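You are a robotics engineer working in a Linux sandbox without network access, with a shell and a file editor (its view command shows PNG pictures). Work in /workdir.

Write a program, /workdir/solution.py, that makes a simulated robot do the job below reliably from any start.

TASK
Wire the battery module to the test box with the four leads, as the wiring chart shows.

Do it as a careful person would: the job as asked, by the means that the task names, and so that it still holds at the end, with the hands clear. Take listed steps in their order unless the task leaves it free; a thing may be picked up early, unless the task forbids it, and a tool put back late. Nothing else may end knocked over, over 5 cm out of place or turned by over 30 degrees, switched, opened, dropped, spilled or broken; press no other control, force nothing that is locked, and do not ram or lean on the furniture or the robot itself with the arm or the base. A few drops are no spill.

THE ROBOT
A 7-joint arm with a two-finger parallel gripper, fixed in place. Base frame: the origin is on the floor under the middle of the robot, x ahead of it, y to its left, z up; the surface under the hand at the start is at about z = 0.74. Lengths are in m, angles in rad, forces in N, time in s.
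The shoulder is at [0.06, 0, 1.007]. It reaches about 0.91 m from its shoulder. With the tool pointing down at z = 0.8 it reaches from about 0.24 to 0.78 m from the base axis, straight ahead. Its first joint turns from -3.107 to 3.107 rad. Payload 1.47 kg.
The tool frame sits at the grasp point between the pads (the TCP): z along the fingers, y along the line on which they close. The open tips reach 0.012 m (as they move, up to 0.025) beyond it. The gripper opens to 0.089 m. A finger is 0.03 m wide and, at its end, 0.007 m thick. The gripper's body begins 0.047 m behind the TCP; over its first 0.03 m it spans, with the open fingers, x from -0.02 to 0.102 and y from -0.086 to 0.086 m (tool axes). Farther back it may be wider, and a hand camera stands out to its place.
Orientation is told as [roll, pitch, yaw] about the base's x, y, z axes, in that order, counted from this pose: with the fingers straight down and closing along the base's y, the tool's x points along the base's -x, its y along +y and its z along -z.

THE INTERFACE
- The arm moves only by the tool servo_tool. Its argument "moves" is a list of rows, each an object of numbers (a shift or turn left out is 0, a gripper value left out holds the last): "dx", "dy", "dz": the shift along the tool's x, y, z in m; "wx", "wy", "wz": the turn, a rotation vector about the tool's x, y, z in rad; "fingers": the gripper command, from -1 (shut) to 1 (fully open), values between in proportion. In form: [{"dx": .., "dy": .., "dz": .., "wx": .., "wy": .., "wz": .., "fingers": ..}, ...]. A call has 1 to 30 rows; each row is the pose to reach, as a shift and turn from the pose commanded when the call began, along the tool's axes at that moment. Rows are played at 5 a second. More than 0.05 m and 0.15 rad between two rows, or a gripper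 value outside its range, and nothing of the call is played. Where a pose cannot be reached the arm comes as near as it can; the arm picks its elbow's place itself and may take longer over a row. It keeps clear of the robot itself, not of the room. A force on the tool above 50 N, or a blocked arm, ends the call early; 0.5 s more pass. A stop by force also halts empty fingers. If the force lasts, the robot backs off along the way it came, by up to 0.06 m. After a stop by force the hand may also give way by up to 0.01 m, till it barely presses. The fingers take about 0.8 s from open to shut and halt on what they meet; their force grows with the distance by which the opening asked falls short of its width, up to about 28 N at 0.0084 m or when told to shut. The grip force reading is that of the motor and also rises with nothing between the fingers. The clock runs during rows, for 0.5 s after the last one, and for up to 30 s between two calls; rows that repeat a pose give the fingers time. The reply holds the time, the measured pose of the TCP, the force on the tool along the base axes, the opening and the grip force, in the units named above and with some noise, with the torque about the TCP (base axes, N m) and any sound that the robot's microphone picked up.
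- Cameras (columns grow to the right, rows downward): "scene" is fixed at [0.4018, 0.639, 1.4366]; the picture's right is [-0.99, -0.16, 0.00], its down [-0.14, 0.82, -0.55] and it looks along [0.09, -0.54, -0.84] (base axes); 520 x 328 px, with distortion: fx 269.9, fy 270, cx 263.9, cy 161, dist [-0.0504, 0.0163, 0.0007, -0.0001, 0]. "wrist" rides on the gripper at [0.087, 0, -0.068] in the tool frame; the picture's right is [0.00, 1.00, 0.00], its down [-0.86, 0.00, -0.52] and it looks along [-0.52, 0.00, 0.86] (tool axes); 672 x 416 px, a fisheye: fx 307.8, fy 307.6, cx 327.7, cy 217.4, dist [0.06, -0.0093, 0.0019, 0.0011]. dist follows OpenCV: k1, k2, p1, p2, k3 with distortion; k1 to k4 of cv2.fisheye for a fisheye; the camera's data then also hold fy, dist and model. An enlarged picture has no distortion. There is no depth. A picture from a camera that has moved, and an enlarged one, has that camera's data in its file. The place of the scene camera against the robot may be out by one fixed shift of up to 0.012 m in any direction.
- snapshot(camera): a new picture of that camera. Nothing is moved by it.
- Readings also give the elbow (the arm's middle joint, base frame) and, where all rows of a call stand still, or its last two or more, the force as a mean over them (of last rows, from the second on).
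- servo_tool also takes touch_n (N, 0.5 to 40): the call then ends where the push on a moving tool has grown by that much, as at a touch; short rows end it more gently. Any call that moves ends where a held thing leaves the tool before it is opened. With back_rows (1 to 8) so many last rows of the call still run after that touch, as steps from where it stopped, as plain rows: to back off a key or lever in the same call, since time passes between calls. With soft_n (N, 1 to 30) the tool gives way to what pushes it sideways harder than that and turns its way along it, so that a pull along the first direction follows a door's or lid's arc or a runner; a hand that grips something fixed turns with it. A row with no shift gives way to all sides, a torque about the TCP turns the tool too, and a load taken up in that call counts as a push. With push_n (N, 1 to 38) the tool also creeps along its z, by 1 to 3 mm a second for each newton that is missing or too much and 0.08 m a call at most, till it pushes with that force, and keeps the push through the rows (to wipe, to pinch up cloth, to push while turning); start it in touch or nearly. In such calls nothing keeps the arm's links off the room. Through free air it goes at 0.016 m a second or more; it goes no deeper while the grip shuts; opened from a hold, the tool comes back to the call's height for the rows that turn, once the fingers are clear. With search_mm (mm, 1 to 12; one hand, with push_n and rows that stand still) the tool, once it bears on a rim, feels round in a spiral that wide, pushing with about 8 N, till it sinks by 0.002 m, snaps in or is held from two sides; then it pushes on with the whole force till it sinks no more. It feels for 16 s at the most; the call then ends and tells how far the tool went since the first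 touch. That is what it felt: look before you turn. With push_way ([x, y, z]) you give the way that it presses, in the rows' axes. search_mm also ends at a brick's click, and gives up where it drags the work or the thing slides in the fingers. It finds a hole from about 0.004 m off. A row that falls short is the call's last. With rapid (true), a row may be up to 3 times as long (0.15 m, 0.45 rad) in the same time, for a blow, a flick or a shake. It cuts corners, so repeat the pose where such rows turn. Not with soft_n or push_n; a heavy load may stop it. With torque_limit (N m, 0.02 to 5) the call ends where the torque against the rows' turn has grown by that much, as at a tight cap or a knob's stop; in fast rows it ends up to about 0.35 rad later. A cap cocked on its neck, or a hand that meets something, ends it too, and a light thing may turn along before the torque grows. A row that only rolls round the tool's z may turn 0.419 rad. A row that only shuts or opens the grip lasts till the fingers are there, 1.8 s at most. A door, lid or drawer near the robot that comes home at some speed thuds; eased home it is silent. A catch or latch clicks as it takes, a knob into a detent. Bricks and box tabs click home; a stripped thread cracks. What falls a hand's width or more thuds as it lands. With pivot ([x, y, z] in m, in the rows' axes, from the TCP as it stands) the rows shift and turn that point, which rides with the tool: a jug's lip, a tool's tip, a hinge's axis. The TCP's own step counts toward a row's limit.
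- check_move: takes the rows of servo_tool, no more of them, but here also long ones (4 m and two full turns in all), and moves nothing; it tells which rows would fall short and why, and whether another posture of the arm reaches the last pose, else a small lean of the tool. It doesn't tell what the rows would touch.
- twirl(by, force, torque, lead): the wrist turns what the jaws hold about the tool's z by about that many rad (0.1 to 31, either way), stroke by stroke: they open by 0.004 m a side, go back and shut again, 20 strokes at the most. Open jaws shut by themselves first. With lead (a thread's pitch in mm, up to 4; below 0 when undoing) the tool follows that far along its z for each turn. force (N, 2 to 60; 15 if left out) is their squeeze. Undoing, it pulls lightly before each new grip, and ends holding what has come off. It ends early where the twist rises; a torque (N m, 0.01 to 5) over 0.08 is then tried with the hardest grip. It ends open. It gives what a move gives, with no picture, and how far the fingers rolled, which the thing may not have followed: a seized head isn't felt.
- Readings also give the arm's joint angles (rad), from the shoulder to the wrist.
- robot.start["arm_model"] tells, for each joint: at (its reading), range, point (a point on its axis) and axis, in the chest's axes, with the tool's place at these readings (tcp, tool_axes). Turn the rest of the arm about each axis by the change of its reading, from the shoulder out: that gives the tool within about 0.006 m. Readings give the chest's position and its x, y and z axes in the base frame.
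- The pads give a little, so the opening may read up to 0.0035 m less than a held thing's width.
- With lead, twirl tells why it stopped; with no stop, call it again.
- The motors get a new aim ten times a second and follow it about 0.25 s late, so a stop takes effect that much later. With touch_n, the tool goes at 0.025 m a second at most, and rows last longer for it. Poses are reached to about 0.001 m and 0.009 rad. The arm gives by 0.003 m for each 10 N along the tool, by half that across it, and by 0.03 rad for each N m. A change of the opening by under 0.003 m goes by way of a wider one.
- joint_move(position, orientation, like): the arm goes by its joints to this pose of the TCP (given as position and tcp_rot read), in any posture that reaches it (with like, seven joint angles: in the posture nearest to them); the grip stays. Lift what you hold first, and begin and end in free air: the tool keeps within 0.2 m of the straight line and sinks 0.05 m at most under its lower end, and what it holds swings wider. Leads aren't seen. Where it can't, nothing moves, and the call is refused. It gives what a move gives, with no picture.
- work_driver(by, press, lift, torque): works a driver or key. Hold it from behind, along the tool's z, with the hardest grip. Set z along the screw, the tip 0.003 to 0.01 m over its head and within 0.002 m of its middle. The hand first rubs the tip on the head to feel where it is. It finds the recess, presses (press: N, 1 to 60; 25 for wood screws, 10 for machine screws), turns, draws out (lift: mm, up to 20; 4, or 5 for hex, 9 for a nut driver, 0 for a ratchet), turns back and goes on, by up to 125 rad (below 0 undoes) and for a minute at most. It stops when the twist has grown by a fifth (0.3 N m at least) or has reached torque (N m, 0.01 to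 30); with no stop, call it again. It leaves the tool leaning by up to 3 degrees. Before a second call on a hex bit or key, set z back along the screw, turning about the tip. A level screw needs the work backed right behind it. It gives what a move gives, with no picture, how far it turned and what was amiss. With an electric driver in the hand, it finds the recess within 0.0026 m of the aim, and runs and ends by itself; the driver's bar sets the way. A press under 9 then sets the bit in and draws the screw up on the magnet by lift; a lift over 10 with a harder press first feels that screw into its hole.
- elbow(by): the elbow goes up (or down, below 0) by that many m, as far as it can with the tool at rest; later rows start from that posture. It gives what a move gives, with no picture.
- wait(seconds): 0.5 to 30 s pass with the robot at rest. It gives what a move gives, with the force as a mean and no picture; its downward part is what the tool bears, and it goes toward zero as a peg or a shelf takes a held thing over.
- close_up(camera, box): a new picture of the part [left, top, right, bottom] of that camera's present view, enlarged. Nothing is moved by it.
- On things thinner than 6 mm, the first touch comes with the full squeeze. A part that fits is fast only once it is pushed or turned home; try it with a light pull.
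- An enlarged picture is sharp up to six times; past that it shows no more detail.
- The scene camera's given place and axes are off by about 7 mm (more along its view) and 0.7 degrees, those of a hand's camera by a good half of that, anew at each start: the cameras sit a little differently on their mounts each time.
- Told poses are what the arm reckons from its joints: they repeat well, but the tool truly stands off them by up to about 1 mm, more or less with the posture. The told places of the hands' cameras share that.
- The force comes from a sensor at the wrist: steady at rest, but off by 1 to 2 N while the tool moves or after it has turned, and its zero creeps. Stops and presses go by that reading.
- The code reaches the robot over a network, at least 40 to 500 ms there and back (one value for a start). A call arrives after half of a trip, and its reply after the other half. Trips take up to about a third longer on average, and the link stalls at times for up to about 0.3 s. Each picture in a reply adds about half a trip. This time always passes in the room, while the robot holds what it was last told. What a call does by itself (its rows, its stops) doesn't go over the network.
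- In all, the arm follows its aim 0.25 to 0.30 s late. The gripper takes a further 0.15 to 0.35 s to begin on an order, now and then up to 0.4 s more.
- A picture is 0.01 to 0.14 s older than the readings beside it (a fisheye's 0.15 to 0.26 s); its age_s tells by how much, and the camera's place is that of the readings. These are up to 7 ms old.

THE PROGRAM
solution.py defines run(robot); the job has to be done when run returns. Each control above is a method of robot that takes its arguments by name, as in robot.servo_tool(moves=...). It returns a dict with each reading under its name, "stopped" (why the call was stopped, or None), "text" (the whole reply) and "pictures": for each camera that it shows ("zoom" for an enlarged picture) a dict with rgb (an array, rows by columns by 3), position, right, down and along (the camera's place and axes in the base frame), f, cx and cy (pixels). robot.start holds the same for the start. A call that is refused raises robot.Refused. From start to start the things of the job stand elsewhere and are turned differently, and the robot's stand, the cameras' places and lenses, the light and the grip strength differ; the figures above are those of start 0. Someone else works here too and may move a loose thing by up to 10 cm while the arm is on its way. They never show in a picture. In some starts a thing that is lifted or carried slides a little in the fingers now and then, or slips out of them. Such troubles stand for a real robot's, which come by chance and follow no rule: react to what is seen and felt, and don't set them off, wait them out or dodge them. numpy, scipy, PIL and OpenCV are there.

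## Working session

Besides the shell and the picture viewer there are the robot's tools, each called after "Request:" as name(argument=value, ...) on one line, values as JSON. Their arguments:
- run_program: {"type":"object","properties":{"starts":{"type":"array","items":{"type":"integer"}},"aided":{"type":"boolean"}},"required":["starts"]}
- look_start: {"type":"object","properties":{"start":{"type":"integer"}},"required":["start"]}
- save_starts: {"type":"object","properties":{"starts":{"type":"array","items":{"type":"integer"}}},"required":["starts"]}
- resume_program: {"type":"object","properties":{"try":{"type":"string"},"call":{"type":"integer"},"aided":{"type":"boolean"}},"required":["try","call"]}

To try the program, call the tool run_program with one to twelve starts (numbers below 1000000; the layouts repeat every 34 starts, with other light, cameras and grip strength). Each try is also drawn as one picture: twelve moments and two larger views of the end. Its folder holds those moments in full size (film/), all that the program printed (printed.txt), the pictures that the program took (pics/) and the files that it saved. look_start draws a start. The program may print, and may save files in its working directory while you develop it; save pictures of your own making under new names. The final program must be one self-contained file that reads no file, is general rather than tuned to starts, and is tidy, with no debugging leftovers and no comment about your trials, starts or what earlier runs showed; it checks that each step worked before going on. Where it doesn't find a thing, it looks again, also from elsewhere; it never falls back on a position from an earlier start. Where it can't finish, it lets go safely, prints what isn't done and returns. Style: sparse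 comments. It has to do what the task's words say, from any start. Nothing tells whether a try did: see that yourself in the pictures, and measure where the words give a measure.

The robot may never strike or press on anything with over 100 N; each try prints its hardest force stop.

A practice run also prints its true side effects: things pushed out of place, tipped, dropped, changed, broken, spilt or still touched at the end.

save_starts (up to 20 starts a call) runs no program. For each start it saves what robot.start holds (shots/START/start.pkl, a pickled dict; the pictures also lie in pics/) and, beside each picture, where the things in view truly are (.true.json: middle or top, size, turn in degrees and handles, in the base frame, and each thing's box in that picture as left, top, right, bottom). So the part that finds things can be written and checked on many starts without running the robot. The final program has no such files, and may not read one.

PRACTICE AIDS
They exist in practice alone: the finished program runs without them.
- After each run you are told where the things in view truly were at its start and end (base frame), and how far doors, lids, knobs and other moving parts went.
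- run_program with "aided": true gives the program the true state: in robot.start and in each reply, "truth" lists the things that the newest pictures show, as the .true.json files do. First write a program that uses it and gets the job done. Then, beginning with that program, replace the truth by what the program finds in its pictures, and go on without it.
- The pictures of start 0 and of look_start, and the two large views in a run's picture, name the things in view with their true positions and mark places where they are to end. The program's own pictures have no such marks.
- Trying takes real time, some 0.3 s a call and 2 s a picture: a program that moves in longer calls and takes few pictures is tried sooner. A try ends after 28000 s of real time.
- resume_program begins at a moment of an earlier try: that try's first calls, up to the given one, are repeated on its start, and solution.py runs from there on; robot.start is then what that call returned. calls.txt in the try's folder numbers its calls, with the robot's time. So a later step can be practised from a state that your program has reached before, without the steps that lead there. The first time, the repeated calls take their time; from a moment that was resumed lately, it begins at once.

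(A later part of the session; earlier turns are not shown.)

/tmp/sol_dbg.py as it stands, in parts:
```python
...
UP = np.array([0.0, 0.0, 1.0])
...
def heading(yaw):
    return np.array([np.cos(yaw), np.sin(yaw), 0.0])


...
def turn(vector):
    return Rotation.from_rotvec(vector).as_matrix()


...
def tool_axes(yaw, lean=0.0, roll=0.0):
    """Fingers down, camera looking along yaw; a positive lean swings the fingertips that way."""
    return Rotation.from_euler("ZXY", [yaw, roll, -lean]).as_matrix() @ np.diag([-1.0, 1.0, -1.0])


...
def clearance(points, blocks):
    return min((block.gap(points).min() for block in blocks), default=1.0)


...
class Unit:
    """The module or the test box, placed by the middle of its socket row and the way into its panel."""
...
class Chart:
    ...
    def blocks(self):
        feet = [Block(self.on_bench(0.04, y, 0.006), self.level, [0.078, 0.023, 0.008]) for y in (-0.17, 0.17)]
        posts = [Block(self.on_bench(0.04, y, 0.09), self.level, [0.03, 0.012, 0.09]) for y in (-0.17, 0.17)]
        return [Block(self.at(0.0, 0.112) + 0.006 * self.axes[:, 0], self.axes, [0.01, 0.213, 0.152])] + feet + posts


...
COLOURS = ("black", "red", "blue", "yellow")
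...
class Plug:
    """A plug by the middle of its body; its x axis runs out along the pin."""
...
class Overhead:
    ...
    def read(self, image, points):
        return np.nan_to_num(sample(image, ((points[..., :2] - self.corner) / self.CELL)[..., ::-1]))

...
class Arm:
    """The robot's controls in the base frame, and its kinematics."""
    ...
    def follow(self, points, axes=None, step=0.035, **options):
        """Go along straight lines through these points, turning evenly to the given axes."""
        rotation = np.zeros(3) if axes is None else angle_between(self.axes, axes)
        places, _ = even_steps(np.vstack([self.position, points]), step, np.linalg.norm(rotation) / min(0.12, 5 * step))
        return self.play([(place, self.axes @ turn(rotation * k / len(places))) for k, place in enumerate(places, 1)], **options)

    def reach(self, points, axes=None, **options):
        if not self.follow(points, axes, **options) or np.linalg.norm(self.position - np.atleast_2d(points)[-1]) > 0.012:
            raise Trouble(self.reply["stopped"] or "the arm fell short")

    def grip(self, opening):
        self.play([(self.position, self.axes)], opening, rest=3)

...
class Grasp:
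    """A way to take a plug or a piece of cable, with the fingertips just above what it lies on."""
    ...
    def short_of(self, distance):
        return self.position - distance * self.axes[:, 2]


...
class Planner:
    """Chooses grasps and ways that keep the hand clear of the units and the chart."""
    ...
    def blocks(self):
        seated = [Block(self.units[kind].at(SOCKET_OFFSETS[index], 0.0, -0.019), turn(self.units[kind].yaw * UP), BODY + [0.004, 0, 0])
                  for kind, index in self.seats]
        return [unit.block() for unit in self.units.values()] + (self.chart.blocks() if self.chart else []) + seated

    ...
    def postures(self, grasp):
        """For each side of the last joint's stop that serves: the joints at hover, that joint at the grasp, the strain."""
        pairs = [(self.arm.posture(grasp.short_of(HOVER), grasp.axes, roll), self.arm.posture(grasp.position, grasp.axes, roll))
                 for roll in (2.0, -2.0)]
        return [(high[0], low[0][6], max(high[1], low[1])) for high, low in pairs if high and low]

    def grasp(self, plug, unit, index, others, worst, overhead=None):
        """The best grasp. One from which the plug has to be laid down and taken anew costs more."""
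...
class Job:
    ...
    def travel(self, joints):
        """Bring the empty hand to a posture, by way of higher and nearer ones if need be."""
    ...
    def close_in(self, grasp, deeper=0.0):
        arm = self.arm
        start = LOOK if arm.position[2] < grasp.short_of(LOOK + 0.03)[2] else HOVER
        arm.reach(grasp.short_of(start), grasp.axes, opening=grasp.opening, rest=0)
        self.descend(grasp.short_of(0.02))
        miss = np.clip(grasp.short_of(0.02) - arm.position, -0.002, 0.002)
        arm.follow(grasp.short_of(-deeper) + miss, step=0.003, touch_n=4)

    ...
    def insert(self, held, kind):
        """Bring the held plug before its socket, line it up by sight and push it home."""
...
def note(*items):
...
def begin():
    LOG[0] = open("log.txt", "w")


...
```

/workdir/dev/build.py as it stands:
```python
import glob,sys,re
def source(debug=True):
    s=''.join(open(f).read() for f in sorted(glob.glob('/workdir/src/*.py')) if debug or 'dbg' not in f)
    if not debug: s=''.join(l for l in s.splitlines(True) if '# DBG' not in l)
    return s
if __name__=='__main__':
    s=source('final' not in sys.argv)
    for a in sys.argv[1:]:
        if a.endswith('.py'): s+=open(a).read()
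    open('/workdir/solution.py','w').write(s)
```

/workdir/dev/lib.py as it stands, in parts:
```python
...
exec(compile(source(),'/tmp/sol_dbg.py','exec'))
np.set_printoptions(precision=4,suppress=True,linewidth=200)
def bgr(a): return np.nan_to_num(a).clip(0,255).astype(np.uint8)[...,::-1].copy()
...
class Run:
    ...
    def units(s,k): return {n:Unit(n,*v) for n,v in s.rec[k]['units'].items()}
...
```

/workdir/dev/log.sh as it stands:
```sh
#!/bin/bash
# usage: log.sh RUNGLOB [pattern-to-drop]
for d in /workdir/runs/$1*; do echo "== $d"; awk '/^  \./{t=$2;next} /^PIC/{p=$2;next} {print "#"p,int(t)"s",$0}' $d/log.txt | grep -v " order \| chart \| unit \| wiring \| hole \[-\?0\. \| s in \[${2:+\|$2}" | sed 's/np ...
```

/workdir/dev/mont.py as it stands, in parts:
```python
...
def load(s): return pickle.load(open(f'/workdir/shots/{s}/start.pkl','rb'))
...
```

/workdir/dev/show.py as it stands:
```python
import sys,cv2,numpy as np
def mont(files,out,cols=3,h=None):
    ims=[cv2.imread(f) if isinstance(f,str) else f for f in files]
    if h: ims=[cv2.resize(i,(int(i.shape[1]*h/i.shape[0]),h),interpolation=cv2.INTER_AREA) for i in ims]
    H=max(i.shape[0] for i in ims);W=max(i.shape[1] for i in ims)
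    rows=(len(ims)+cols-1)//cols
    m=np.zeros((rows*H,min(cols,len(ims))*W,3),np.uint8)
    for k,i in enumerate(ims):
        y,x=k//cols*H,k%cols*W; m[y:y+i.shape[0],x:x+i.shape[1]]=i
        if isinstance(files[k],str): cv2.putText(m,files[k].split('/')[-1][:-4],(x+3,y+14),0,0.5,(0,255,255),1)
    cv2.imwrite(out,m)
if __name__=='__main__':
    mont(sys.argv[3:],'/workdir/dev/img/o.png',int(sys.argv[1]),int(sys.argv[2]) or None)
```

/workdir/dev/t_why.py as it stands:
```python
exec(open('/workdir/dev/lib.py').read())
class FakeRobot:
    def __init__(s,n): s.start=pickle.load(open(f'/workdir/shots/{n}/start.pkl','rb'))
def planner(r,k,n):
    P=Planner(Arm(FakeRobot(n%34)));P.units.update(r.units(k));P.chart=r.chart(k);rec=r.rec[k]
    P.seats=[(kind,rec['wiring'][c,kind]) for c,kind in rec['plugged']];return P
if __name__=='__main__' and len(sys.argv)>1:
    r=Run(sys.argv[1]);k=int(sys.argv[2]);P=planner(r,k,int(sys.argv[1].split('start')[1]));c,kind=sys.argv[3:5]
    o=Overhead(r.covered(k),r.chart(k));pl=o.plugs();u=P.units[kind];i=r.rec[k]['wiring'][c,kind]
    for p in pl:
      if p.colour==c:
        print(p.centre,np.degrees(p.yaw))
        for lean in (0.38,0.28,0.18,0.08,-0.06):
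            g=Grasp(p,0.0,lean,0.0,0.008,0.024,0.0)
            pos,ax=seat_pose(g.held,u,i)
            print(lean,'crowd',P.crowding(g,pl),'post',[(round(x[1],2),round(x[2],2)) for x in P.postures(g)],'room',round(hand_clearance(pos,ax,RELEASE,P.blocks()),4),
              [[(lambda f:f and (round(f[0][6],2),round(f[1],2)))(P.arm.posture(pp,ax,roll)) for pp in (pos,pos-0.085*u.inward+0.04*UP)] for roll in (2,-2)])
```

```bash
cd /workdir; grep -v "^  \." runs/015_start7/log.txt | cut -c1-200; grep -B2 -A4 "^touch" runs/015_start7/log.txt | cut -c1-150 | head -40
```

```text
touch [0.0001 0.0001 -0.0006]
RESULT 0 0 1.57 3 tool [0.0246 0.0422 -0.0129] plug [0.0001 0.0025 0.] 0 90
touch [-0.0003 0.0007 -0.0008]
RESULT 0 0.3 3.14 3 tool [-0.0433 0.0257 -0.0091] plug [-0.0039 0.0015 0.] 1 90
touch [-0.0003 0.0002 -0.0006]
RESULT 0 0.3 0 2 tool [0.0433 -0.0254 -0.0094] plug [0.0031 -0.0025 0.] 0 90
touch [0. 0. -0.0009]
RESULT -1.57 0.3 1.57 3 tool [0.0071 0.0128 -0.0024] plug [0.0001 0.0015 0.] 0 90
touch [0.0002 -0.0002 -0.0006]
RESULT 1.57 0.3 -1.57 5 tool [-0.0246 -0.0424 -0.0128] plug [-0.0339 -0.0505 0.] -9 90
touch [-0.0004 0.0002 -0.0007]
RESULT 0 0.55 3.14 3 tool [-0.0383 0.0315 -0.0094] plug [-0.0048 0.0066 0.] 4 90
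touch [0.0005 -0.0004 -0.0008]
RESULT 0 0.3 1.57 6 tool [0.0287 0.0403 -0.0127] plug [0.0402 0.0536 0.] 12 90
  . 13.3 [0.5488 0.4163 0.788] [0.0, -0.002, -0.543] F [-0.1, 0.2, 0.1] w 0 q [-0.014 0.01 0.934 -1.897]   
  . 15.7 [0.549 0.4166 0.7774] [0.0, -0.002, -0.545] F [-0.1, 0.0, 0.6] w 0 q [-0.01 0.009 0.915 -1.897] stopped in row 8: the force on the tool chang
touch [0.0001 0.0001 -0.0006]
  . 17.2 [0.5491 0.4166 0.7773] [0.002, -0.002, -0.543] F [-0.6, 0.4, 2.9] w 0 q [-0.01 0.009 0.909 -1.897]   
  . 21.2 [0.5737 0.4588 0.7644] [0.0, 0.0, -0.543] F [-0.8, -0.8, 1.8] w 0 q [0. 0. 1.049 -1.869]   
  . 22.6 [0.5746 0.4588 0.8644] [0.0, -0.002, -0.545] F [-0.4, 0.1, -0.1] w 0 q [0.016 -0.014 1.25 -1.864]   
RESULT 0 0 1.57 3 tool [0.0246 0.0422 -0.0129] plug [0.0001 0.0025 0.] 0 90
--
  . 35.2 [0.5565 0.4151 0.7912] [-0.002, -0.3, -0.543] F [0.0, 0.1, -0.3] w 0 q [0.014 -0.405 0.852 -1.559]   
  . 37.4 [0.5555 0.4156 0.7805] [0.0, -0.3, -0.543] F [-0.2, -0.1, 0.9] w 0 q [0.014 -0.412 0.833 -1.548] stopped in row 7: the force on the tool chan
touch [-0.0003 0.0007 -0.0008]
  . 38.9 [0.5557 0.4159 0.7804] [0.0, -0.3, -0.543] F [-0.8, -1.1, 3.4] w 0 q [0.014 -0.412 0.833 -1.548]   
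  . 42.6 [0.5124 0.4416 0.7713] [0.002, -0.304, -0.537] F [-0.6, -1.0, 3.2] w 0 q [0.021 -0.436 0.819 -1.452]   
  . 44 [0.5122 0.4409 0.869] [0.0, -0.302, -0.536] F [0.2, -0.1, 0.4] w 0 q [0.063 -0.396 1.005 -1.527]   
RESULT 0 0.3 3.14 3 tool [-0.0433 0.0257 -0.0091] plug [-0.0039 0.0015 0.] 1 90
--
  . 56.3 [0.5532 0.4151 0.7917] [-0.002, -0.307, -0.517] F [-0.3, -0.4, 0.2] w 0 q [0.017 -0.422 0.836 -1.567]   
  . 58.6 [0.5526 0.4162 0.7807] [-0.002, -0.307, -0.517] F [0.2, 0.5, 0.3] w 0 q [0.017 -0.428 0.819 -1.557] stopped in row 8: the force on the tool c
touch [-0.0003 0.0002 -0.0006]
  . 60.1 [0.5527 0.4164 0.7805] [-0.002, -0.307, -0.517] F [0.0, 0.3, 2.1] w 0 q [0.017 -0.428 0.819 -1.557]   
  . 63.9 [0.596 0.391 0.7711] [-0.002, -0.307, -0.517] F [-0.2, 0.1, -0.2] w 0 q [0.016 -0.422 0.81 -1.637]   
  . 65.3 [0.5962 0.3907 0.8717] [0.0, -0.307, -0.517] F [0.1, 0.5, 0.2] w 0 q [0.054 -0.389 0.995 -1.707]   
RESULT 0 0.3 0 2 tool [0.0433 -0.0254 -0.0094] plug [0.0031 -0.0025 0.] 0 90
--
  . 80.2 [0.5471 0.4103 0.7911] [-0.002, -0.3, -2.089] F [0.1, 0.2, -0.2] w 0 q [0.045 -0.129 1.506 -0.284]   
  . 82.4 [0.5474 0.4105 0.7804] [-0.002, -0.298, -2.089] F [-0.2, 0.1, 0.4] w 0 q [0.045 -0.131 1.489 -0.283] stopped in row 7: the force on the tool 
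touch [0. 0. -0.0009]
  . 84 [0.5477 0.4111 0.7806] [-0.002, -0.295, -2.087] F [-1.6, 0.0, 4.7] w 0 q [0.045 -0.129 1.484 -0.283]   
  . 85.7 [0.5548 0.4239 0.7782] [-0.002, -0.299, -2.087] F [-0.2, 0.0, 0.1] w 0 q [0.04 -0.126 1.635 -0.295]   REACH
  . 86.6 [0.5547 0.4245 0.7894] [0.0, -0.297, -2.089] F [-0.4, -0.1, -0.1] w 0 q [0.037 -0.124 1.714 -0.302]   REACH
RESULT -1.57 0.3 1.57 3 tool [0.0071 0.0128 -0.0024] plug [0.0001 0.0015 0.] 0 90
--
  . 105.6 [0.555 0.4243 0.7909] [0.005, -0.298, 1.04] F [-0.4, 0.1, 0.2] w 0 q [0.017 0.208 0.478 2.618]   
  . 107.8 [0.5555 0.4233 0.7807] [0.005, -0.298, 1.04] F [0.2, -0.3, 0.8] w 0 q [0.019 0.213 0.459 2.609] stopped in row 7: the force on the tool chan
touch [0.0002 -0.0002 -0.0006]
  . 109.4 [0.556 0.4245 0.7805] [0.003, -0.3, 1.042] F [-1.0, -0.8, 5.7] w 0 q [0.019 0.213 0.457 2.609]   
  . 113.1 [0.5314 0.3821 0.7677] [0.002, -0.307, 1.042] F [1.2, 2.2, 4.4] w 0 q [0.056 0.258 0.335 2.527]   
  . 114.4 [0.5301 0.3799 0.863] [0.004, -0.299, 1.042] F [-0.2, -0.2, -0.2] w 0 q [0. 0.218 0.555 2.587]   
RESULT 1.57 0.3 -1.57 5 tool [-0.0246 -0.0424 -0.0128] plug [-0.0339 -0.0505 0.] -9 90
--
```

```bash
cd /workdir; cat dev/t_trace.py; W=175 dev/log.sh 014_start42 " scan\| in \[\| held \| hole \| pushed \| mount \| check \| panel \| grasp " | head -32; W=175 dev/log.sh 014_start48 " scan\| in \[\| held \| hole \| pushed \| mount \| check \| panel \| grasp " | head -24
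```

```text
exec(open('/workdir/dev/lib.py').read())
r=Run(sys.argv[1]);ims=[]
for a in sys.argv[2:]:
    colour,k0,k1=a.split(':');ks=range(int(k0),int(k1)+1);k=ks[-1]
    V=[r.view(j) for j in ks]
    for v,j in zip(V,ks): v.cover(r.hand(j))
    B=[u.block() for u in r.units(k).values()]+r.chart(k).blocks()
    t=time.time();cloud=trace_cable(V,colour,r.chart(k),B);P=cable_pieces(cloud,colour);print(a,len(cloud),len(P),f'{time.time()-t:.1f}s')
    for j in (ks[0],ks[-2]):
        im=r.im(j,0.8);v=V[ks.index(j)]
        for p in cloud: cv2.circle(im,tuple(np.round(v.project(p)).astype(int).tolist()),1,(0,255,0) if p[2]<0.75 else (255,0,255),-1)
        ims.append(im)
    im=np.full((416,672,3),255,np.uint8);c=np.median(cloud,0) if len(cloud) else np.zeros(3)
    px=lambda p:(int(230-(p[1]-c[1])*1000),int(208-(p[0]-c[0])*1000))
    for b in B[:2]: cv2.polylines(im,[np.array([px(b.centre+b.axes@(b.half*[i,j,0])) for i,j in((1,1),(1,-1),(-1,-1),(-1,1))])],True,(150,150,150))
    for p in cloud: cv2.circle(im,px(p),1,(0,160,0) if p[2]<0.75 else (255,0,255),-1);cv2.circle(im,(int(470+(p[2]-0.74)*1000),px(p)[1]),1,(0,0,0),-1)
    for p in P: p=p[0] if isinstance(p,tuple) else p;cv2.circle(im,px(p.centre),3,(255,0,0),1)
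    ims.append(im)
mont(ims,OUT,3,330)
== /workdir/runs/014_start42
#11 60s CHOICE black module [.4863 .2042] (.0,.18,.0,.008,.024,.0) .474 True
#13 131s CHOICE black box [.4835 .1606] (.0,.08,-.3,.008,.017,.0) 1.563 True
#14 144s TROUBLE there is no room to take the black plug
#19 175s trace black 4 27
#19 175s FETCH black end [.4999 .1474] pinch [.3857 -.0409 .7425] 1.286 (.0,.0,.0,.0,.024,.0) 4.532 slack .7445 .3304 goal [.3871 -.0265]
#25 242s trace black 4 23
#25 242s FETCH black end [.502 .1421] pinch [.3829 .0409 .7427] .576 (.0,.0,.0,.0,.024,.0) 4.036 slack .6084 .2346 goal [.3254 -.2661]
#25 268s TROUBLE the black cable was missed
#30 290s trace black 4 34
#30 290s FETCH black end [.4941 .1525] pinch [.3815 -.0213 .7425] -1.879 (pi,.15,.0,.0,.024,.0) 3.172 slack .5087 .3107 goal [.3871 -.0265]
#36 361s trace black 4 30
#36 361s FETCH black end [.4964 .1523] pinch [.3763 -.0611 .7426] -1.262 (.0,.0,.0,.0,.024,.0) 4.431 slack .7382 .3673 goal [.3871 -.0265]
#37 401s CHOICE red module [.5869 .2644] (.0,.18,.0,.008,.024,.0) .0800 True
#39 466s CHOICE red box [.5642 .3023] (.0,.18,.0,.008,.024,.0) .249 True
#42 557s CHOICE blue box [.5685 -.5928] (.0,.08,-.3,.004,.024,.0) .8167 True
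#48 648s trace blue 4 58
#48 648s FETCH blue end [.5918 -.6289] pinch [.5385 -.5902 .743] -.6049 (.0,.15,.0,.0,.024,.0) .8128 slack .1073 .0989 goal [.3843 -.4165]
#49 702s CHOICE blue module [.4315 -.4533] (.0,.18,.0,.008,.024,.0) .0222 True
#51 760s CHOICE yellow box [.6072 -.4793] (.0,.18,.0,.008,.02,-.002) .1622 True
#57 845s trace yellow 4 53
#57 845s FETCH yellow end [.5903 -.4322] pinch [.4248 -.3785 .7425] -.4047 (pi,-.3,.0,.0,.024,.0) 1.379 slack .1899 .2099 goal [.3245 -.3861]
#63 915s trace yellow 4 49
#63 915s FETCH yellow end [.5523 -.4185] pinch [.4134 -.3539 .7427] -.7015 (pi,-.15,.0,.0,.024,.0) 1.101 slack .1375 .1575 goal [.3569 -.0563]
#64 968s CHOICE yellow module [.3619 -.2271] (.0,.18,.0,.008,.024,.0) .4238 True
#70 1052s trace black 4 36
#70 1052s FETCH black end [.4927 .1583] pinch [.3811 -.0096 .7426] .6543 (.0,.3,.0,.0,.024,.0) 2.229 slack .2045 .2245 goal [.3856 -.2365]
#77 1134s trace black 4 24
#77 1134s FETCH black end [.494 .1588] pinch [.3832 -.0475 .7425] 1.167 (.0,.3,.0,.0,.024,.0) 4.871 slack .5597 .3514 goal [.3867 -.0865]
#77 1170s TROUBLE the black cable was missed
#82 1194s trace black 4 22
#82 1194s FETCH black end [.4919 .1591] pinch [.4045 -.102 .7438] -2.075 (pi,.15,.0,.0,.024,.0) 5.725 slack .8305 .4131 goal [.3867 -.0865]
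== /workdir/runs/014_start48
#11 50s CHOICE black module [.6304 .4284] (.0,.18,.0,.008,.024,.0) .0451 True
#13 101s TROUBLE the arm fell short
#15 115s CHOICE black module [.6299 .3843] (.0,.18,.0,.008,.02,.002) .3206 True
#22 193s trace black 4 37
#22 193s FETCH black end [.5268 .1124] pinch [.4902 .0973 .7431] .0236 (.0,.0,.0,.0,.024,.0) .3882 slack .0631 .0596 goal [.425 .0139]
#23 231s CHOICE black box [.4898 -.0005] (.0,.18,.0,.008,.024,.0) .118 True
#25 271s CHOICE red module [.7133 .4535] (.0,.08,.3,.004,.024,.0) .8167 True
#26 300s TROUBLE the red plug was missed
#27 300s CHOICE red module [.7176 .4546] (.0,.08,.3,.004,.024,.0) .8167 True
#28 329s TROUBLE the red plug was missed
#33 351s trace red 4 66
#33 351s FETCH red end [.7423 .4917] pinch [.6725 .4921 .7426] .1566 (.0,.3,.0,.0,.024,.0) 1.446 slack .1399 .1049 goal [.4821 .3145]
#33 404s TROUBLE the red cable was missed
#38 426s trace red 4 64
#38 426s FETCH red end [.7423 .4917] pinch [.6514 .5055 .7425] .1479 (.0,.3,.0,.0,.024,.0) 1.577 slack .1645 .1379 goal [.4824 .2845]
#38 479s TROUBLE the red cable was missed
#43 501s trace red 4 62
#43 501s FETCH red end [.7423 .4917] pinch [.6338 .52 .7425] .0047 (.0,.3,.0,.0,.024,.0) 1.714 slack .1873 .1683 goal [.4827 .2545]
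#43 554s TROUBLE the red cable was missed
#48 579s trace blue 4 50
#48 579s FETCH blue end [.8053 -.3926] pinch [.705 -.3931 .7425] .0095 (.0,.15,.0,.0,.024,.0) .7559 slack .0814 .1015 goal [.4881 -.3155]
#48 621s TROUBLE the blue cable was missed
#49 621s CHOICE blue box [.8046 -.3488] (.0,.5,.0,-.002,.024,.0) 1.648 False
```

```bash
cd /workdir; python3 dev/t_trace.py 014_start42 black:16:19 black:27:30 yellow:54:57
```

```text
black:16:19 228 27 1.7s
black:27:30 370 34 1.6s
yellow:54:57 639 53 1.6s
```

View /workdir/dev/img/o.png

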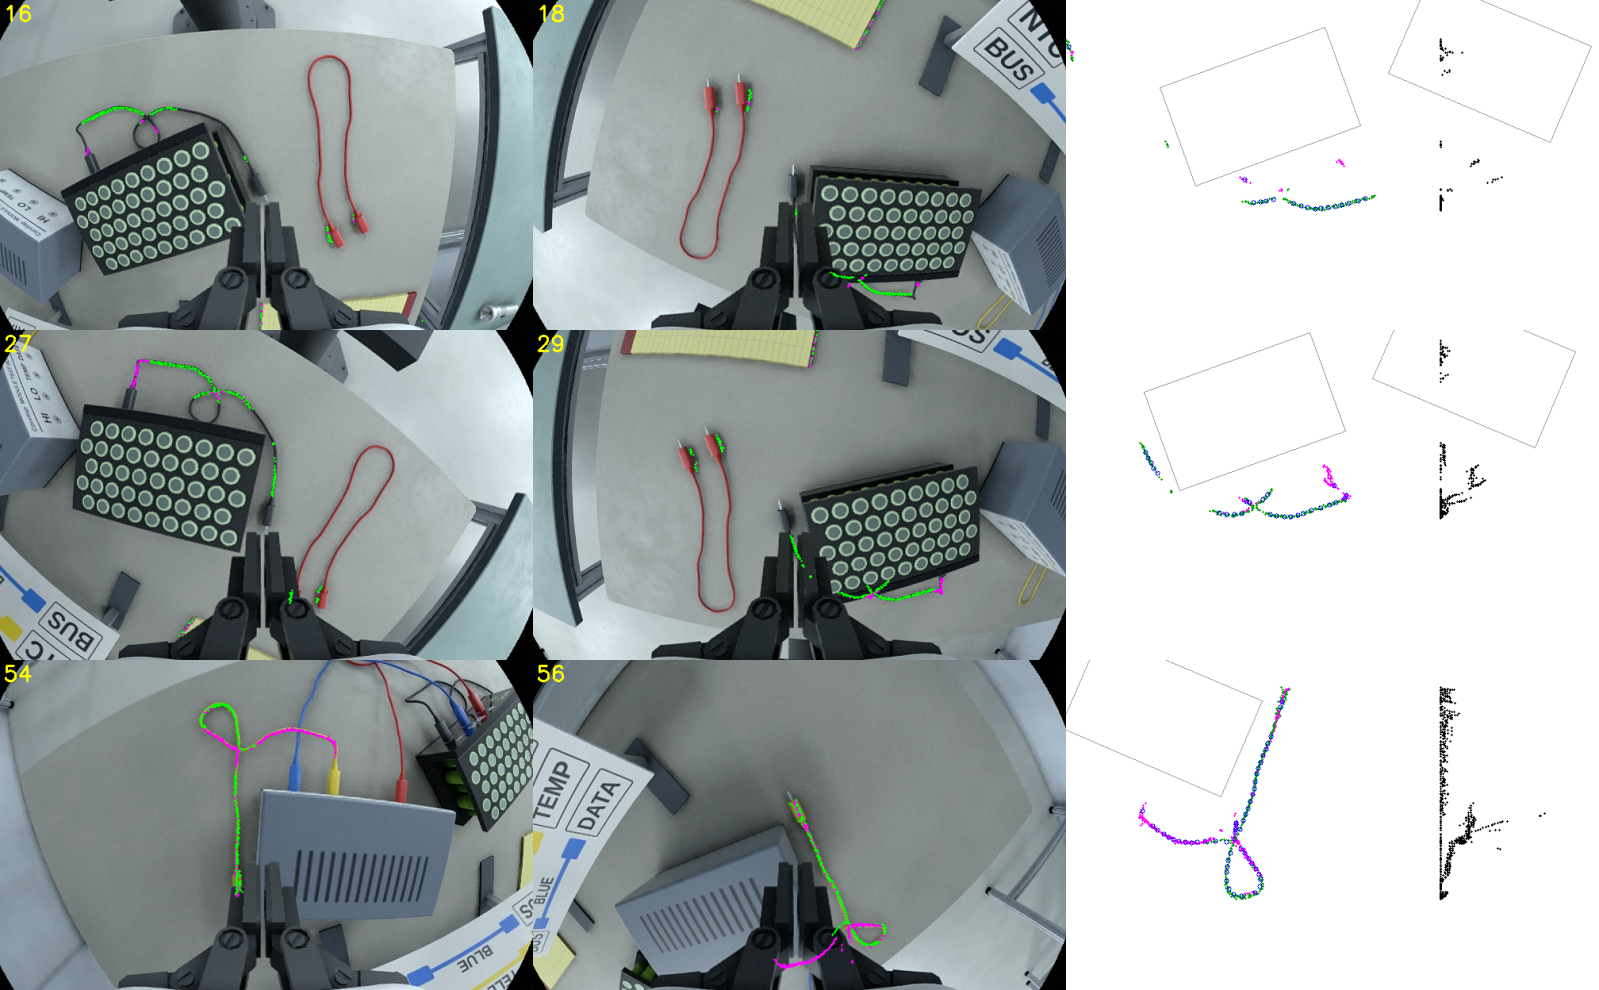

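```bash
cd /workdir; cat > dev/t_stat.py <<'E'
exec(open('/workdir/dev/t_why.py').read().split("if __name__")[0])
from multiprocessing import Pool
W={('black','module'):3,('black','box'):1,('red','module'):1,('red','box'):0,('blue','module'):2,('blue','box'):3,('yellow','module'):0,('yellow','box'):2}
def truth(n):
    T=[]
    for f in glob.glob(f'/workdir/shots/{n}/pics/*.true.json'):
        for x in json.load(open(f))['things']:
            if not any(y['name']==x['name'] and y['centre']==x['centre'] for y in T): T.append(x)
    P=Planner(Arm(FakeRobot(n)))
    for name,kind in (('battery module','module'),('test box','box')):
        x=[x for x in T if x['name']==name]
        if x:
            yaw=np.radians(x[0]['yaw']+90);P.units[kind]=Unit(kind,np.r_[x[0]['centre'][:2],0.785]-0.065*heading(yaw),yaw)
    pl=[Plug(x['name'].split()[0],np.r_[x['centre'][:2],max(0.7465,x['centre'][2])],turn(np.radians(x['yaw']+90)*UP)) for x in T if x['name'].endswith('plug')]
    return P,pl,T
def one(n):
    P,pl,T=truth(n);out=f'{n:2d}'
    if len(P.units)<2: return out+' units?'
    for c in COLOURS:
        near,far=('module','box') if c in('black','red') else ('box','module')
        out+=f' |{c[:3]}'
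        for p in [p for p in pl if p.colour==c]:
            g=P.grasp(p,P.units[near],W[c,near],[o for o in pl if o.colour!=c],2.2)
            out+=f" {g.cost if g else 9:.1f}/{100*clearance(p.centre,P.blocks()):.0f}/{100*np.linalg.norm(p.centre[:2]):.0f}"
    return out
if __name__=='__main__':
    with Pool(os.cpu_count()) as p: print('\n'.join(p.map(one,range(34))))
E
nproc; time OMP_NUM_THREADS=1 python3 dev/t_stat.py
```

```text
2
  . 0 [0.3621 0.1497 1.0362] [-0.002, 0.0, 0.002] F [0.0, 0.0, 0.0] w 0.0888 q [-0.538 -0.291 1.377 -2.395]   
  . 0 [0.4317 -0.3145 1.0413] [-0.002, 0.0, 0.003] F [0.0, 0.0, 0.0] w 0.0888 q [-0.054 0. 1.318 2.436]   
  . 0 [0.4231 -0.1659 1.056] [0.0, 0.0, 0.002] F [0.0, 0.0, 0.0] w 0.0889 q [0.227 0.063 1.349 2.653]   
  . 0 [0.4894 -0.0012 1.0381] [0.0, -0.001, 0.0] F [0.0, 0.0, 0.0] w 0.0888 q [-1.157 -0.602 1.482 -2.639]   
  . 0 [0.3909 0.0225 1.0793] [-0.002, 0.002, 0.0] F [0.0, 0.0, 0.0] w 0.0889 q [-0.773 -0.553 1.663 -2.482]   
  . 0 [0.4008 -0.1504 1.0455] [0.0, -0.002, 0.0] F [0.0, 0.0, 0.0] w 0.0888 q [0.201 0.075 1.33 2.656]   
  . 0 [0.3694 -0.1332 1.076] [0.0, -0.002, 0.0] F [0.0, 0.0, 0.0] w 0.0888 q [0.791 0.56 1.649 2.147]   
  . 0 [0.3525 0.3271 1.1388] [0.002, 0.0, 0.002] F [0.0, 0.0, 0.0] w 0.0887 q [0.002 0.002 1.581 -2.302]   
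  . 0 [0.3819 0.1002 1.1355] [0.002, 0.003, -0.002] F [0.0, 0.0, 0.0] w 0.0889 q [-0.733 -0.466 1.758 -2.321]   
  . 0 [0.3479 -0.1899 1.1128] [0.0, 0.0, 0.0] F [0.0, 0.0, 0.0] w 0.0888 q [0.019 0.009 1.534 2.548]   
  . 0 [0.4189 -0.1009 1.1198] [0.0, 0.0, 0.002] F [0.0, 0.0, 0.0] w 0.0887 q [0.305 0.106 1.543 2.761]   
  . 0 [0.3909 -0.1981 1.1182] [0.0, 0.0, 0.0] F [0.0, 0.0, 0.0] w 0.0888 q [0.11 0.033 1.527 2.571]   
  . 0 [0.4017 -0.0366 1.0591] [-0.002, 0.002, -0.004] F [0.0, 0.0, 0.0] w 0.0889 q [-0.855 -0.644 1.663 -2.588]   
  . 0 [0.2556 -0.3924 1.0465] [0.0, 0.0, 0.001] F [0.0, 0.0, 0.0] w 0.0887 q [-0.035 -0.005 1.316 2.035]   
  . 0 [0.3913 0.1911 1.1326] [0.0, -0.002, 0.002] F [0.0, 0.0, 0.0] w 0.0889 q [-0.536 -0.183 1.588 -2.44]   
  . 0 [0.4558 -0.0198 1.1163] [0.0, 0.0, 0.002] F [0.0, 0.0, 0.0] w 0.0889 q [0.977 0.616 1.749 2.515]   
  . 0 [0.3768 -0.108 1.1372] [0.0, -0.002, 0.0] F [0.0, 0.0, 0.0] w 0.0888 q [0.714 0.456 1.752 2.307]   
  . 0 [0.3825 0.0294 1.092] [0.0, 0.0, 0.0] F [0.0, 0.0, 0.0] w 0.0888 q [-0.759 -0.581 1.737 -2.407]   
  . 0 [0.534 0.0146 1.036] [0.0, 0.0, 0.0] F [0.0, 0.0, 0.0] w 0.0887 q [1.274 0.841 1.653 2.541]   
  . 0 [0.4733 0.2099 1.0972] [0.0, 0.0, 0.0] F [0.0, 0.0, 0.0] w 0.0888 q [0.016 0.002 1.466 -2.674]   
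  . 0 [0.4756 -0.004 1.0366] [0.0, 0.0, -0.002] F [0.0, 0.0, 0.0] w 0.0888 q [-1.107 -0.63 1.504 -2.608]   
  . 0 [0.4224 -0.0704 1.0809] [0.0, 0.0, 0.002] F [0.0, 0.0, 0.0] w 0.0888 q [0.911 0.646 1.696 2.314]   
  . 0 [0.4273 -0.3204 1.0521] [0.0, -0.002, 0.002] F [0.0, 0.0, 0.0] w 0.0888 q [-0.054 0.002 1.347 2.421]   
  . 0 [0.3467 -0.1928 1.109] [0.0, -0.002, -0.001] F [0.0, 0.0, 0.0] w 0.0887 q [0.017 0.009 1.52 2.541]   
  . 0 [0.4171 -0.1161 1.1422] [0.002, 0.0, 0.0] F [0.0, 0.0, 0.0] w 0.0889 q [0.29 0.094 1.606 2.733]   
  . 0 [0.2856 -0.2571 1.0601] [-0.006, 0.002, 0.004] F [0.0, 0.0, 0.0] w 0.0888 q [-0.024 -0.016 1.386 2.302]   
  . 0 [0.4311 -0.2488 1.0575] [0.0, 0.0, 0.002] F [0.0, 0.0, 0.0] w 0.0887 q [0.04 0.005 1.347 2.545]   
  . 0 [0.3639 0.1451 1.0815] [0.0, 0.0, 0.0] F [0.0, 0.0, 0.0] w 0.0889 q [-0.548 -0.295 1.51 -2.389]   
  . 0 [0.4181 0.1205 1.0487] [0.0, 0.0, -0.001] F [0.0, 0.0, 0.0] w 0.0888 q [-0.777 -0.365 1.408 -2.477]   
  . 0 [0.3786 0.1002 1.145] [0.0, 0.0, 0.0] F [0.0, 0.0, 0.0] w 0.0889 q [-0.618 -0.342 1.712 -2.456]   
  . 0 [0.4602 0.0434 1.0522] [0.0, 0.0, 0.0] F [0.0, 0.0, 0.0] w 0.0888 q [-1.028 -0.571 1.518 -2.525]   
  . 0 [0.3889 -0.2513 1.1311] [0.0, 0.0, 0.0] F [0.0, 0.0, 0.0] w 0.0888 q [0.028 0.005 1.559 2.484]   
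  . 0 [0.4423 -0.2346 1.0458] [-0.002, 0.0, 0.002] F [0.0, 0.0, 0.0] w 0.0888 q [0.037 0.003 1.316 2.587]   
  . 0 [0.4623 -0.22 1.0795] [0.0, 0.0, 0.002] F [0.0, 0.0, 0.0] w 0.0889 q [0.035 0.002 1.414 2.637]   
 0 units?
 1 |bla 1.1/7/70 1.1/9/72 |red 0.0/23/61 0.0/19/59 |blu 0.0/17/77 0.2/21/81 |yel 0.1/6/74 0.2/10/78
 2 |bla 1.1/5/70 1.1/7/71 |red 0.0/23/81 0.0/19/79 |blu 0.8/14/83 2.1/18/87 |yel 0.5/11/78 0.5/13/81
 3 units?
 4 units?
 5 |bla 0.4/13/81 |red 0.1/17/75 0.1/14/72 |blu 0.3/16/80 0.2/19/79 |yel 0.0/8/65 0.0/12/67
 6 units?
 7 |bla 0.3/10/63 0.8/6/61 |red 0.0/20/69 0.0/17/65 |blu 0.0/17/79 0.0/22/82 |yel 0.5/6/68 0.0/8/67
 8 |bla 0.5/8/53 1.9/4/51 |red 0.2/17/64 0.1/14/64 |blu 0.8/19/82 9.0/22/86 |yel 9.0/4/76 0.2/8/78
 9 |bla 0.0/10/75 0.4/6/72 |red 0.4/24/82 0.0/20/79 |blu 0.2/18/84 0.2/22/84 |yel 0.2/13/82
10 units?
11 units?
12 units?
13 units?
14 |bla 0.1/11/76 0.4/6/74 |red 9.0/18/89 0.8/14/85 |blu 1.6/17/88 1.9/21/90 |yel 0.1/9/66 0.1/13/69
15 |bla 0.2/9/63 |red 0.8/26/82 0.4/22/78 |blu 0.3/13/72 0.3/17/73 |yel 0.4/12/79 0.7/16/83
16 |bla 0.5/12/68 0.5/7/65 |red 0.2/24/82 0.2/21/79 |blu 0.0/13/80 0.0/16/82 |yel 9.0/4/75 0.1/8/78
17 units?
18 units?
19 units?
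20 |bla 0.1/11/76 1.1/10/76 |red 0.2/18/67 0.2/13/66 |blu 2.1/18/85 9.0/22/89 |yel 1.9/14/88
21 units?
22 units?
23 units?
24 units?
25 units?
26 |bla 0.4/10/79 0.9/5/77 |red 2.0/22/85 0.6/19/81 |blu 0.2/13/80 0.2/17/80 |yel 1.2/9/85
27 units?
28 |bla 0.3/11/71 |red 0.0/27/75 0.0/24/72 |blu 0.0/13/68 0.0/17/72 |yel 9.0/4/72 0.0/8/75
29 |bla 0.5/23/76 0.5/20/75 |red 0.4/19/68 0.4/15/65 |blu 0.0/17/74 0.0/22/76 |yel 9.0/4/77 0.4/8/77
30 |bla 0.5/8/72 9.0/4/69 |red 0.4/17/77 0.4/14/74 |blu 1.8/21/89 1.9/25/90 |yel 0.8/6/77 0.0/10/80
31 units?
32 |bla 0.0/10/75 0.8/5/73 |red 9.0/23/89 1.8/18/86 |blu 1.7/21/88 1.8/25/88 |yel
33 |bla 1.1/10/73 1.1/9/72 |red 0.3/23/84 0.1/20/82 |blu 0.1/17/73 0.1/21/77 |yel 0.5/15/84 0.8/17/86
real	0m54.029s
user	1m24.656s
sys	0m0.088s
```

```bash
cd /workdir; sed -i "s|^np.set_printoptions|LOG[0]=open('/dev/null','w') if not os.environ.get('V') else None\nnp.set_printoptions|" dev/lib.py; cat > dev/x_lift.py <<'E'


def run(robot):
    begin()
    job = Job(robot); arm = job.arm
    def things(r):
        t = r["truth"]; return t["things"] if isinstance(t, dict) else t
    def plugs(colour, cam="scene"):
        return [(np.array(x["centre"]), round(x["yaw"] + 90), x["tilt"]) for x in things(robot.snapshot(camera=cam)) if x["name"] == colour + " test plug"]
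    def tell(tag):
        note("STATE", tag, arm.position, *[v for p in plugs("red") for v in p])
    x = max((x for x in things(robot.start) if x["name"] == "red test plug"), key=lambda x: x["centre"][1])
    yaw = np.radians(x["yaw"] + 90)
    plug = Plug("red", np.r_[x["centre"][:2], 0.7465] + 0.002 * heading(yaw), turn(yaw * UP))
    g = Grasp(plug, 0.0, 0.18, 0.0, 0.008, 0.024, 0.0)
    job.travel(min(job.planner.postures(g), key=lambda p: p[2])[0])
    job.close_in(g); arm.grip(0.0)
    arm.reach(g.short_of(0.08), step=0.02, rest=0)
    for T in (np.array([0.45, 0.42, 0.74]), np.array([0.55, 0.33, 0.74])):
        b = np.arctan2(T[1], T[0])
        for h, lean in ((0.25, 0.3), (0.4, 0.6), (0.48, 0.8), (0.56, 1.0), (0.62, 1.1)):
            arm.follow(T + h * UP, tool_axes(b + 0.3, lean), step=0.02)
            tell(h)
        robot.wait(seconds=2); tell("wait")
        goal = np.array([0.40, 0.12, 0.74 + 0.1]); top = arm.position
        for share, h, lean in ((0.0, 0.56, 1.0), (0.15, 0.5, 0.9), (0.45, 0.42, 0.7), (0.8, 0.3, 0.5), (1.0, 0.1, 0.18)):
            p = top + share * (goal - top); p[2] = 0.74 + h
            arm.follow(p, tool_axes(b + 0.3 - share * (b + 0.3), lean), step=0.02)
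            tell(("down", h))
E
python3 dev/build.py dev/x_lift.py
```

```text
(no output)
```

Request:
run_program(starts=[7], aided=true)

```text
start 7: the program ran to its end; ended at 80 s after 50 calls; force stops 0; side effects: eol red lead a is still touched; picture: runs/016_start7/film.png
truly, at the start (base frame, m): red test lead middle [0.407, 0.475, 0.742]; red test plug middle [0.548, 0.417, 0.746], turned -121.0 degrees; red test plug middle [0.526, 0.379, 0.746], turned -121.0 degrees; black test lead middle [0.393, 0.27, 0.742]; black test plug middle [0.54, 0.315, 0.746], turned -81.0 degrees; black test plug middle [0.547, 0.272, 0.746], turned -81.0 degrees; yellow test lead middle [0.43, -0.332, 0.743]; yellow test plug middle [0.589, -0.335, 0.746], turned -100.0 degrees; yellow test plug middle [0.57, -0.353, 0.747], turned -82.0 degrees; blue test lead middle [0.516, -0.415, 0.744]; blue test plug middle [0.661, -0.441, 0.746], turned -104.0 degrees; blue test plug middle [0.657, -0.486, 0.746], turned -113.0 degrees; test box middle [0.57, -0.162, 0.798], turned -89.0 degrees; battery module middle [0.583, 0.106, 0.784], turned -82.0 degrees
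truly, at the end (base frame, m): red test lead middle [0.336, 0.203, 0.758]; red test plug middle [0.411, 0.119, 0.818], turned -90.0 degrees; red test plug middle [0.506, 0.28, 0.747], turned -67.0 degrees; black test lead middle [0.393, 0.27, 0.742]; black test plug middle [0.54, 0.315, 0.746], turned -81.0 degrees; black test plug middle [0.547, 0.272, 0.746], turned -81.0 degrees; yellow test lead middle [0.43, -0.332, 0.743]; yellow test plug middle [0.589, -0.335, 0.746], turned -100.0 degrees; yellow test plug middle [0.57, -0.353, 0.747], turned -82.0 degrees; blue test lead middle [0.516, -0.415, 0.744]; blue test plug middle [0.661, -0.441, 0.746], turned -104.0 degrees; blue test plug middle [0.657, -0.486, 0.746], turned -113.0 degrees; battery module middle [0.583, 0.106, 0.784], turned -82.0 degrees; test box middle [0.57, -0.162, 0.798], turned -89.0 degrees
```

```bash
cd /workdir; grep "^STATE" runs/016_start7/log.txt | sed 's/\([0-9]\.[0-9]\{3\}\)[0-9]/\1/g'; python3 - <<'E'
import cv2,glob,os,sys
sys.path.insert(0,'dev')
from show import mont
F=sorted(glob.glob('runs/016_start7/pics/*scene.png'))
F=[f for f in F if not os.path.basename(f).startswith('000')]
print(len(F))
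ims=[cv2.imread(f) for f in F]
print(ims[0].shape)
mont([cv2.resize(ims[k],None,fx=1,fy=1) for k in (1,3,5,7,9,10,16,19,21)],'dev/img/o.png',3,330)
E
```

```text
STATE 0.25 [0.450 0.419 0.990] [0.458 0.431 0.97] 60 97 [0.53 0.373 0.747] 14 90
STATE 0.4 [0.449 0.420 1.139] [0.459 0.436 1.124] 59 114 [0.532 0.373 0.749] -77 78
STATE 0.48 [0.450 0.419 1.220] [0.462 0.438 1.209] 59 126 [0.535 0.374 0.754] 265 62
STATE 0.56 [0.449 0.420 1.300] [0.462 0.44 1.293] 59 138 [0.523 0.383 0.766] 241 19
STATE 0.62 [0.449 0.419 1.359] [0.463 0.44 1.355] 59 143 [0.396 0.418 0.813] 236 7
STATE wait [0.449 0.419 1.359] [0.463 0.44 1.355] 59 143 [0.433 0.408 0.811] 239 2
STATE ('down', 0.56) [0.450 0.419 1.299] [0.462 0.439 1.293] 59 137 [0.441 0.4 0.767] 238 9
STATE ('down', 0.5) [0.442 0.375 1.239] [0.458 0.392 1.231] 50 132 [0.433 0.382 0.754] 244 61
STATE ('down', 0.42) [0.427 0.285 1.159] [0.444 0.296 1.146] 32 120 [0.43 0.378 0.747] 247 89
STATE ('down', 0.3) [0.409 0.180 1.039] [0.427 0.184 1.023] 12 109 [0.421 0.382 0.746] 225 90
STATE ('down', 0.1) [0.399 0.120 0.84] [0.411 0.12 0.818] 0 91 [0.406 0.377 0.747] 61 90
STATE 0.25 [0.550 0.330 0.988] [0.56 0.34 0.968] 48 97 [0.421 0.38 0.747] 120 90
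STATE 0.4 [0.550 0.329 1.140] [0.564 0.343 1.125] 47 114 [0.426 0.384 0.748] -50 87
STATE 0.48 [0.550 0.329 1.220] [0.565 0.345 1.209] 47 126 [0.431 0.392 0.751] -51 69
STATE 0.56 [0.550 0.329 1.299] [0.566 0.347 1.293] 47 138 [0.462 0.37 0.765] 229 22
STATE 0.62 [0.549 0.330 1.360] [0.566 0.348 1.356] 47 143 [0.588 0.284 0.815] 231 9
STATE wait [0.549 0.330 1.360] [0.566 0.348 1.356] 47 143 [0.555 0.308 0.812] 229 3
STATE ('down', 0.56) [0.549 0.33 1.299] [0.566 0.347 1.293] 47 137 [0.549 0.307 0.767] 230 10
STATE ('down', 0.5) [0.526 0.299 1.239] [0.544 0.314 1.231] 40 131 [0.534 0.296 0.755] 222 59
STATE ('down', 0.42) [0.481 0.235 1.160] [0.5 0.244 1.147] 26 120 [0.53 0.293 0.748] 220 86
STATE ('down', 0.3) [0.429 0.163 1.039] [0.447 0.166 1.023] 9 109 [0.528 0.292 0.747] 217 90
STATE ('down', 0.1) [0.400 0.119 0.840] [0.411 0.119 0.818] 0 90 [0.506 0.28 0.747] 23 89
22
(328, 520, 3)
```

View /workdir/dev/img/o.png

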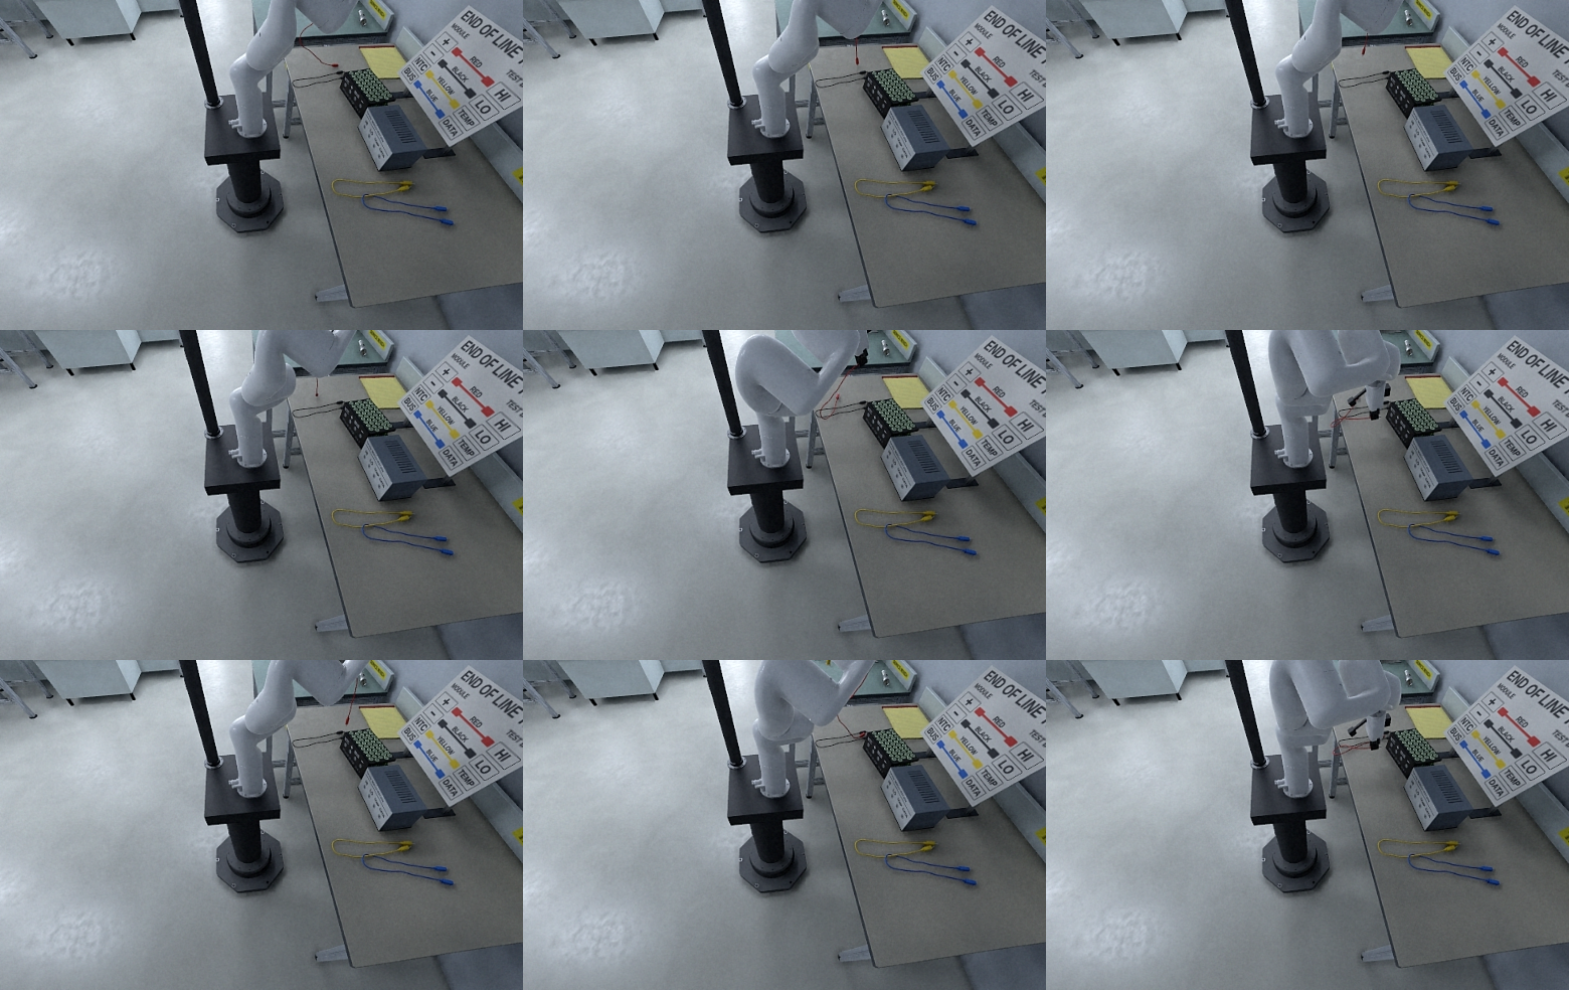

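```bash
cd /workdir; grep -n -B4 -A3 "TROUBLE the hand met" runs/014_start55/log.txt | head -12 | cut -c1-230; ls runs/014_start55 runs/014_start55/film | head -30; grep -n " 11[0-2]\.[0-9]" runs/014_start55/calls.txt | cut -c1-400 | head
```

```text
63-  . 92.6 [0.6 0.2828 0.8793] [0.092, -0.283, -2.304] F [-1.2, -0.5, -1.3] w 0.0128 q [-0.281 0.019 1.464 -0.361]   
64-  . 101.9 [0.5484 0.1359 0.8797] [0.04, -0.278, 2.059] F [-0.4, -0.2, -0.1] w 0.0128 q [-0.593 0.492 1.147 0.949]   
65-  . 108.7 [0.6232 0.0121 0.8801] [-0.002, -0.277, 0.518] F [1.8, 0.6, 0.3] w 0.0133 q [-0.869 0.691 0.724 2.129]   
66-  . 112.1 [0.6392 0.0216 0.8203] [-0.002, -0.281, 0.515] F [0.2, 0.1, 0.4] w 0.0133 q [-0.731 0.857 0.648 2.032] stopped in row 15: the force on the tool passed its limit at 50 N (the  
67:TROUBLE the hand met something
68-  . 114.5 [0.6094 0.0497 0.82] [0.005, -0.283, 0.513] F [0.3, -0.2, -0.8] w 0.0133 q [-0.747 0.838 0.578 2.08]   
69-  . 117.5 [0.6094 0.0496 0.7723] [0.005, -0.281, 0.513] F [-0.2, 0.4, 1.3] w 0.0128 q [-0.632 0.979 0.51 1.965] stopped in row 11: the force on the tool changed by as much as was ask  
70-  . 118.2 [0.6095 0.0496 0.7723] [0.005, -0.281, 0.513] F [0.1, 0.3, 0.5] w 0.0128 q [-0.632 0.979 0.51 1.965]   
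--
863-  . 1426 [0.556 0.3162 0.7677] [-0.003, -0.178, 0.419] F [-0.4, 0.3, -0.1] w 0.0128 q [-0.787 0.831 0.649 2.768]   
864-  . 1427 [0.5414 0.31 0.8467] [-0.003, -0.178, 0.421] F [-0.5, 0.5, -0.3] w 0.0128 q [-0.972 0.691 0.763 2.85]   
865-  . 1442 [0.6199 0.0109 0.8752] [0.002, -0.176, 0.503] F [0.0, 0.0, -0.2] w 0.0128 q [-0.995 0.7 0.866 2.168]   
runs/014_start55:
calls.txt
film
film.png
log.txt
pics
printed.txt
records.pkl
solution.py

runs/014_start55/film:
00_0s.png
01_45s.png
02_102s.png
03_151s.png
04_224s.png
05_332s.png
06_537s.png
07_737s.png
08_926s.png
09_1086s.png
10_1339s.png
11_1561s.png
49:49 112.1 s servo_tool
```

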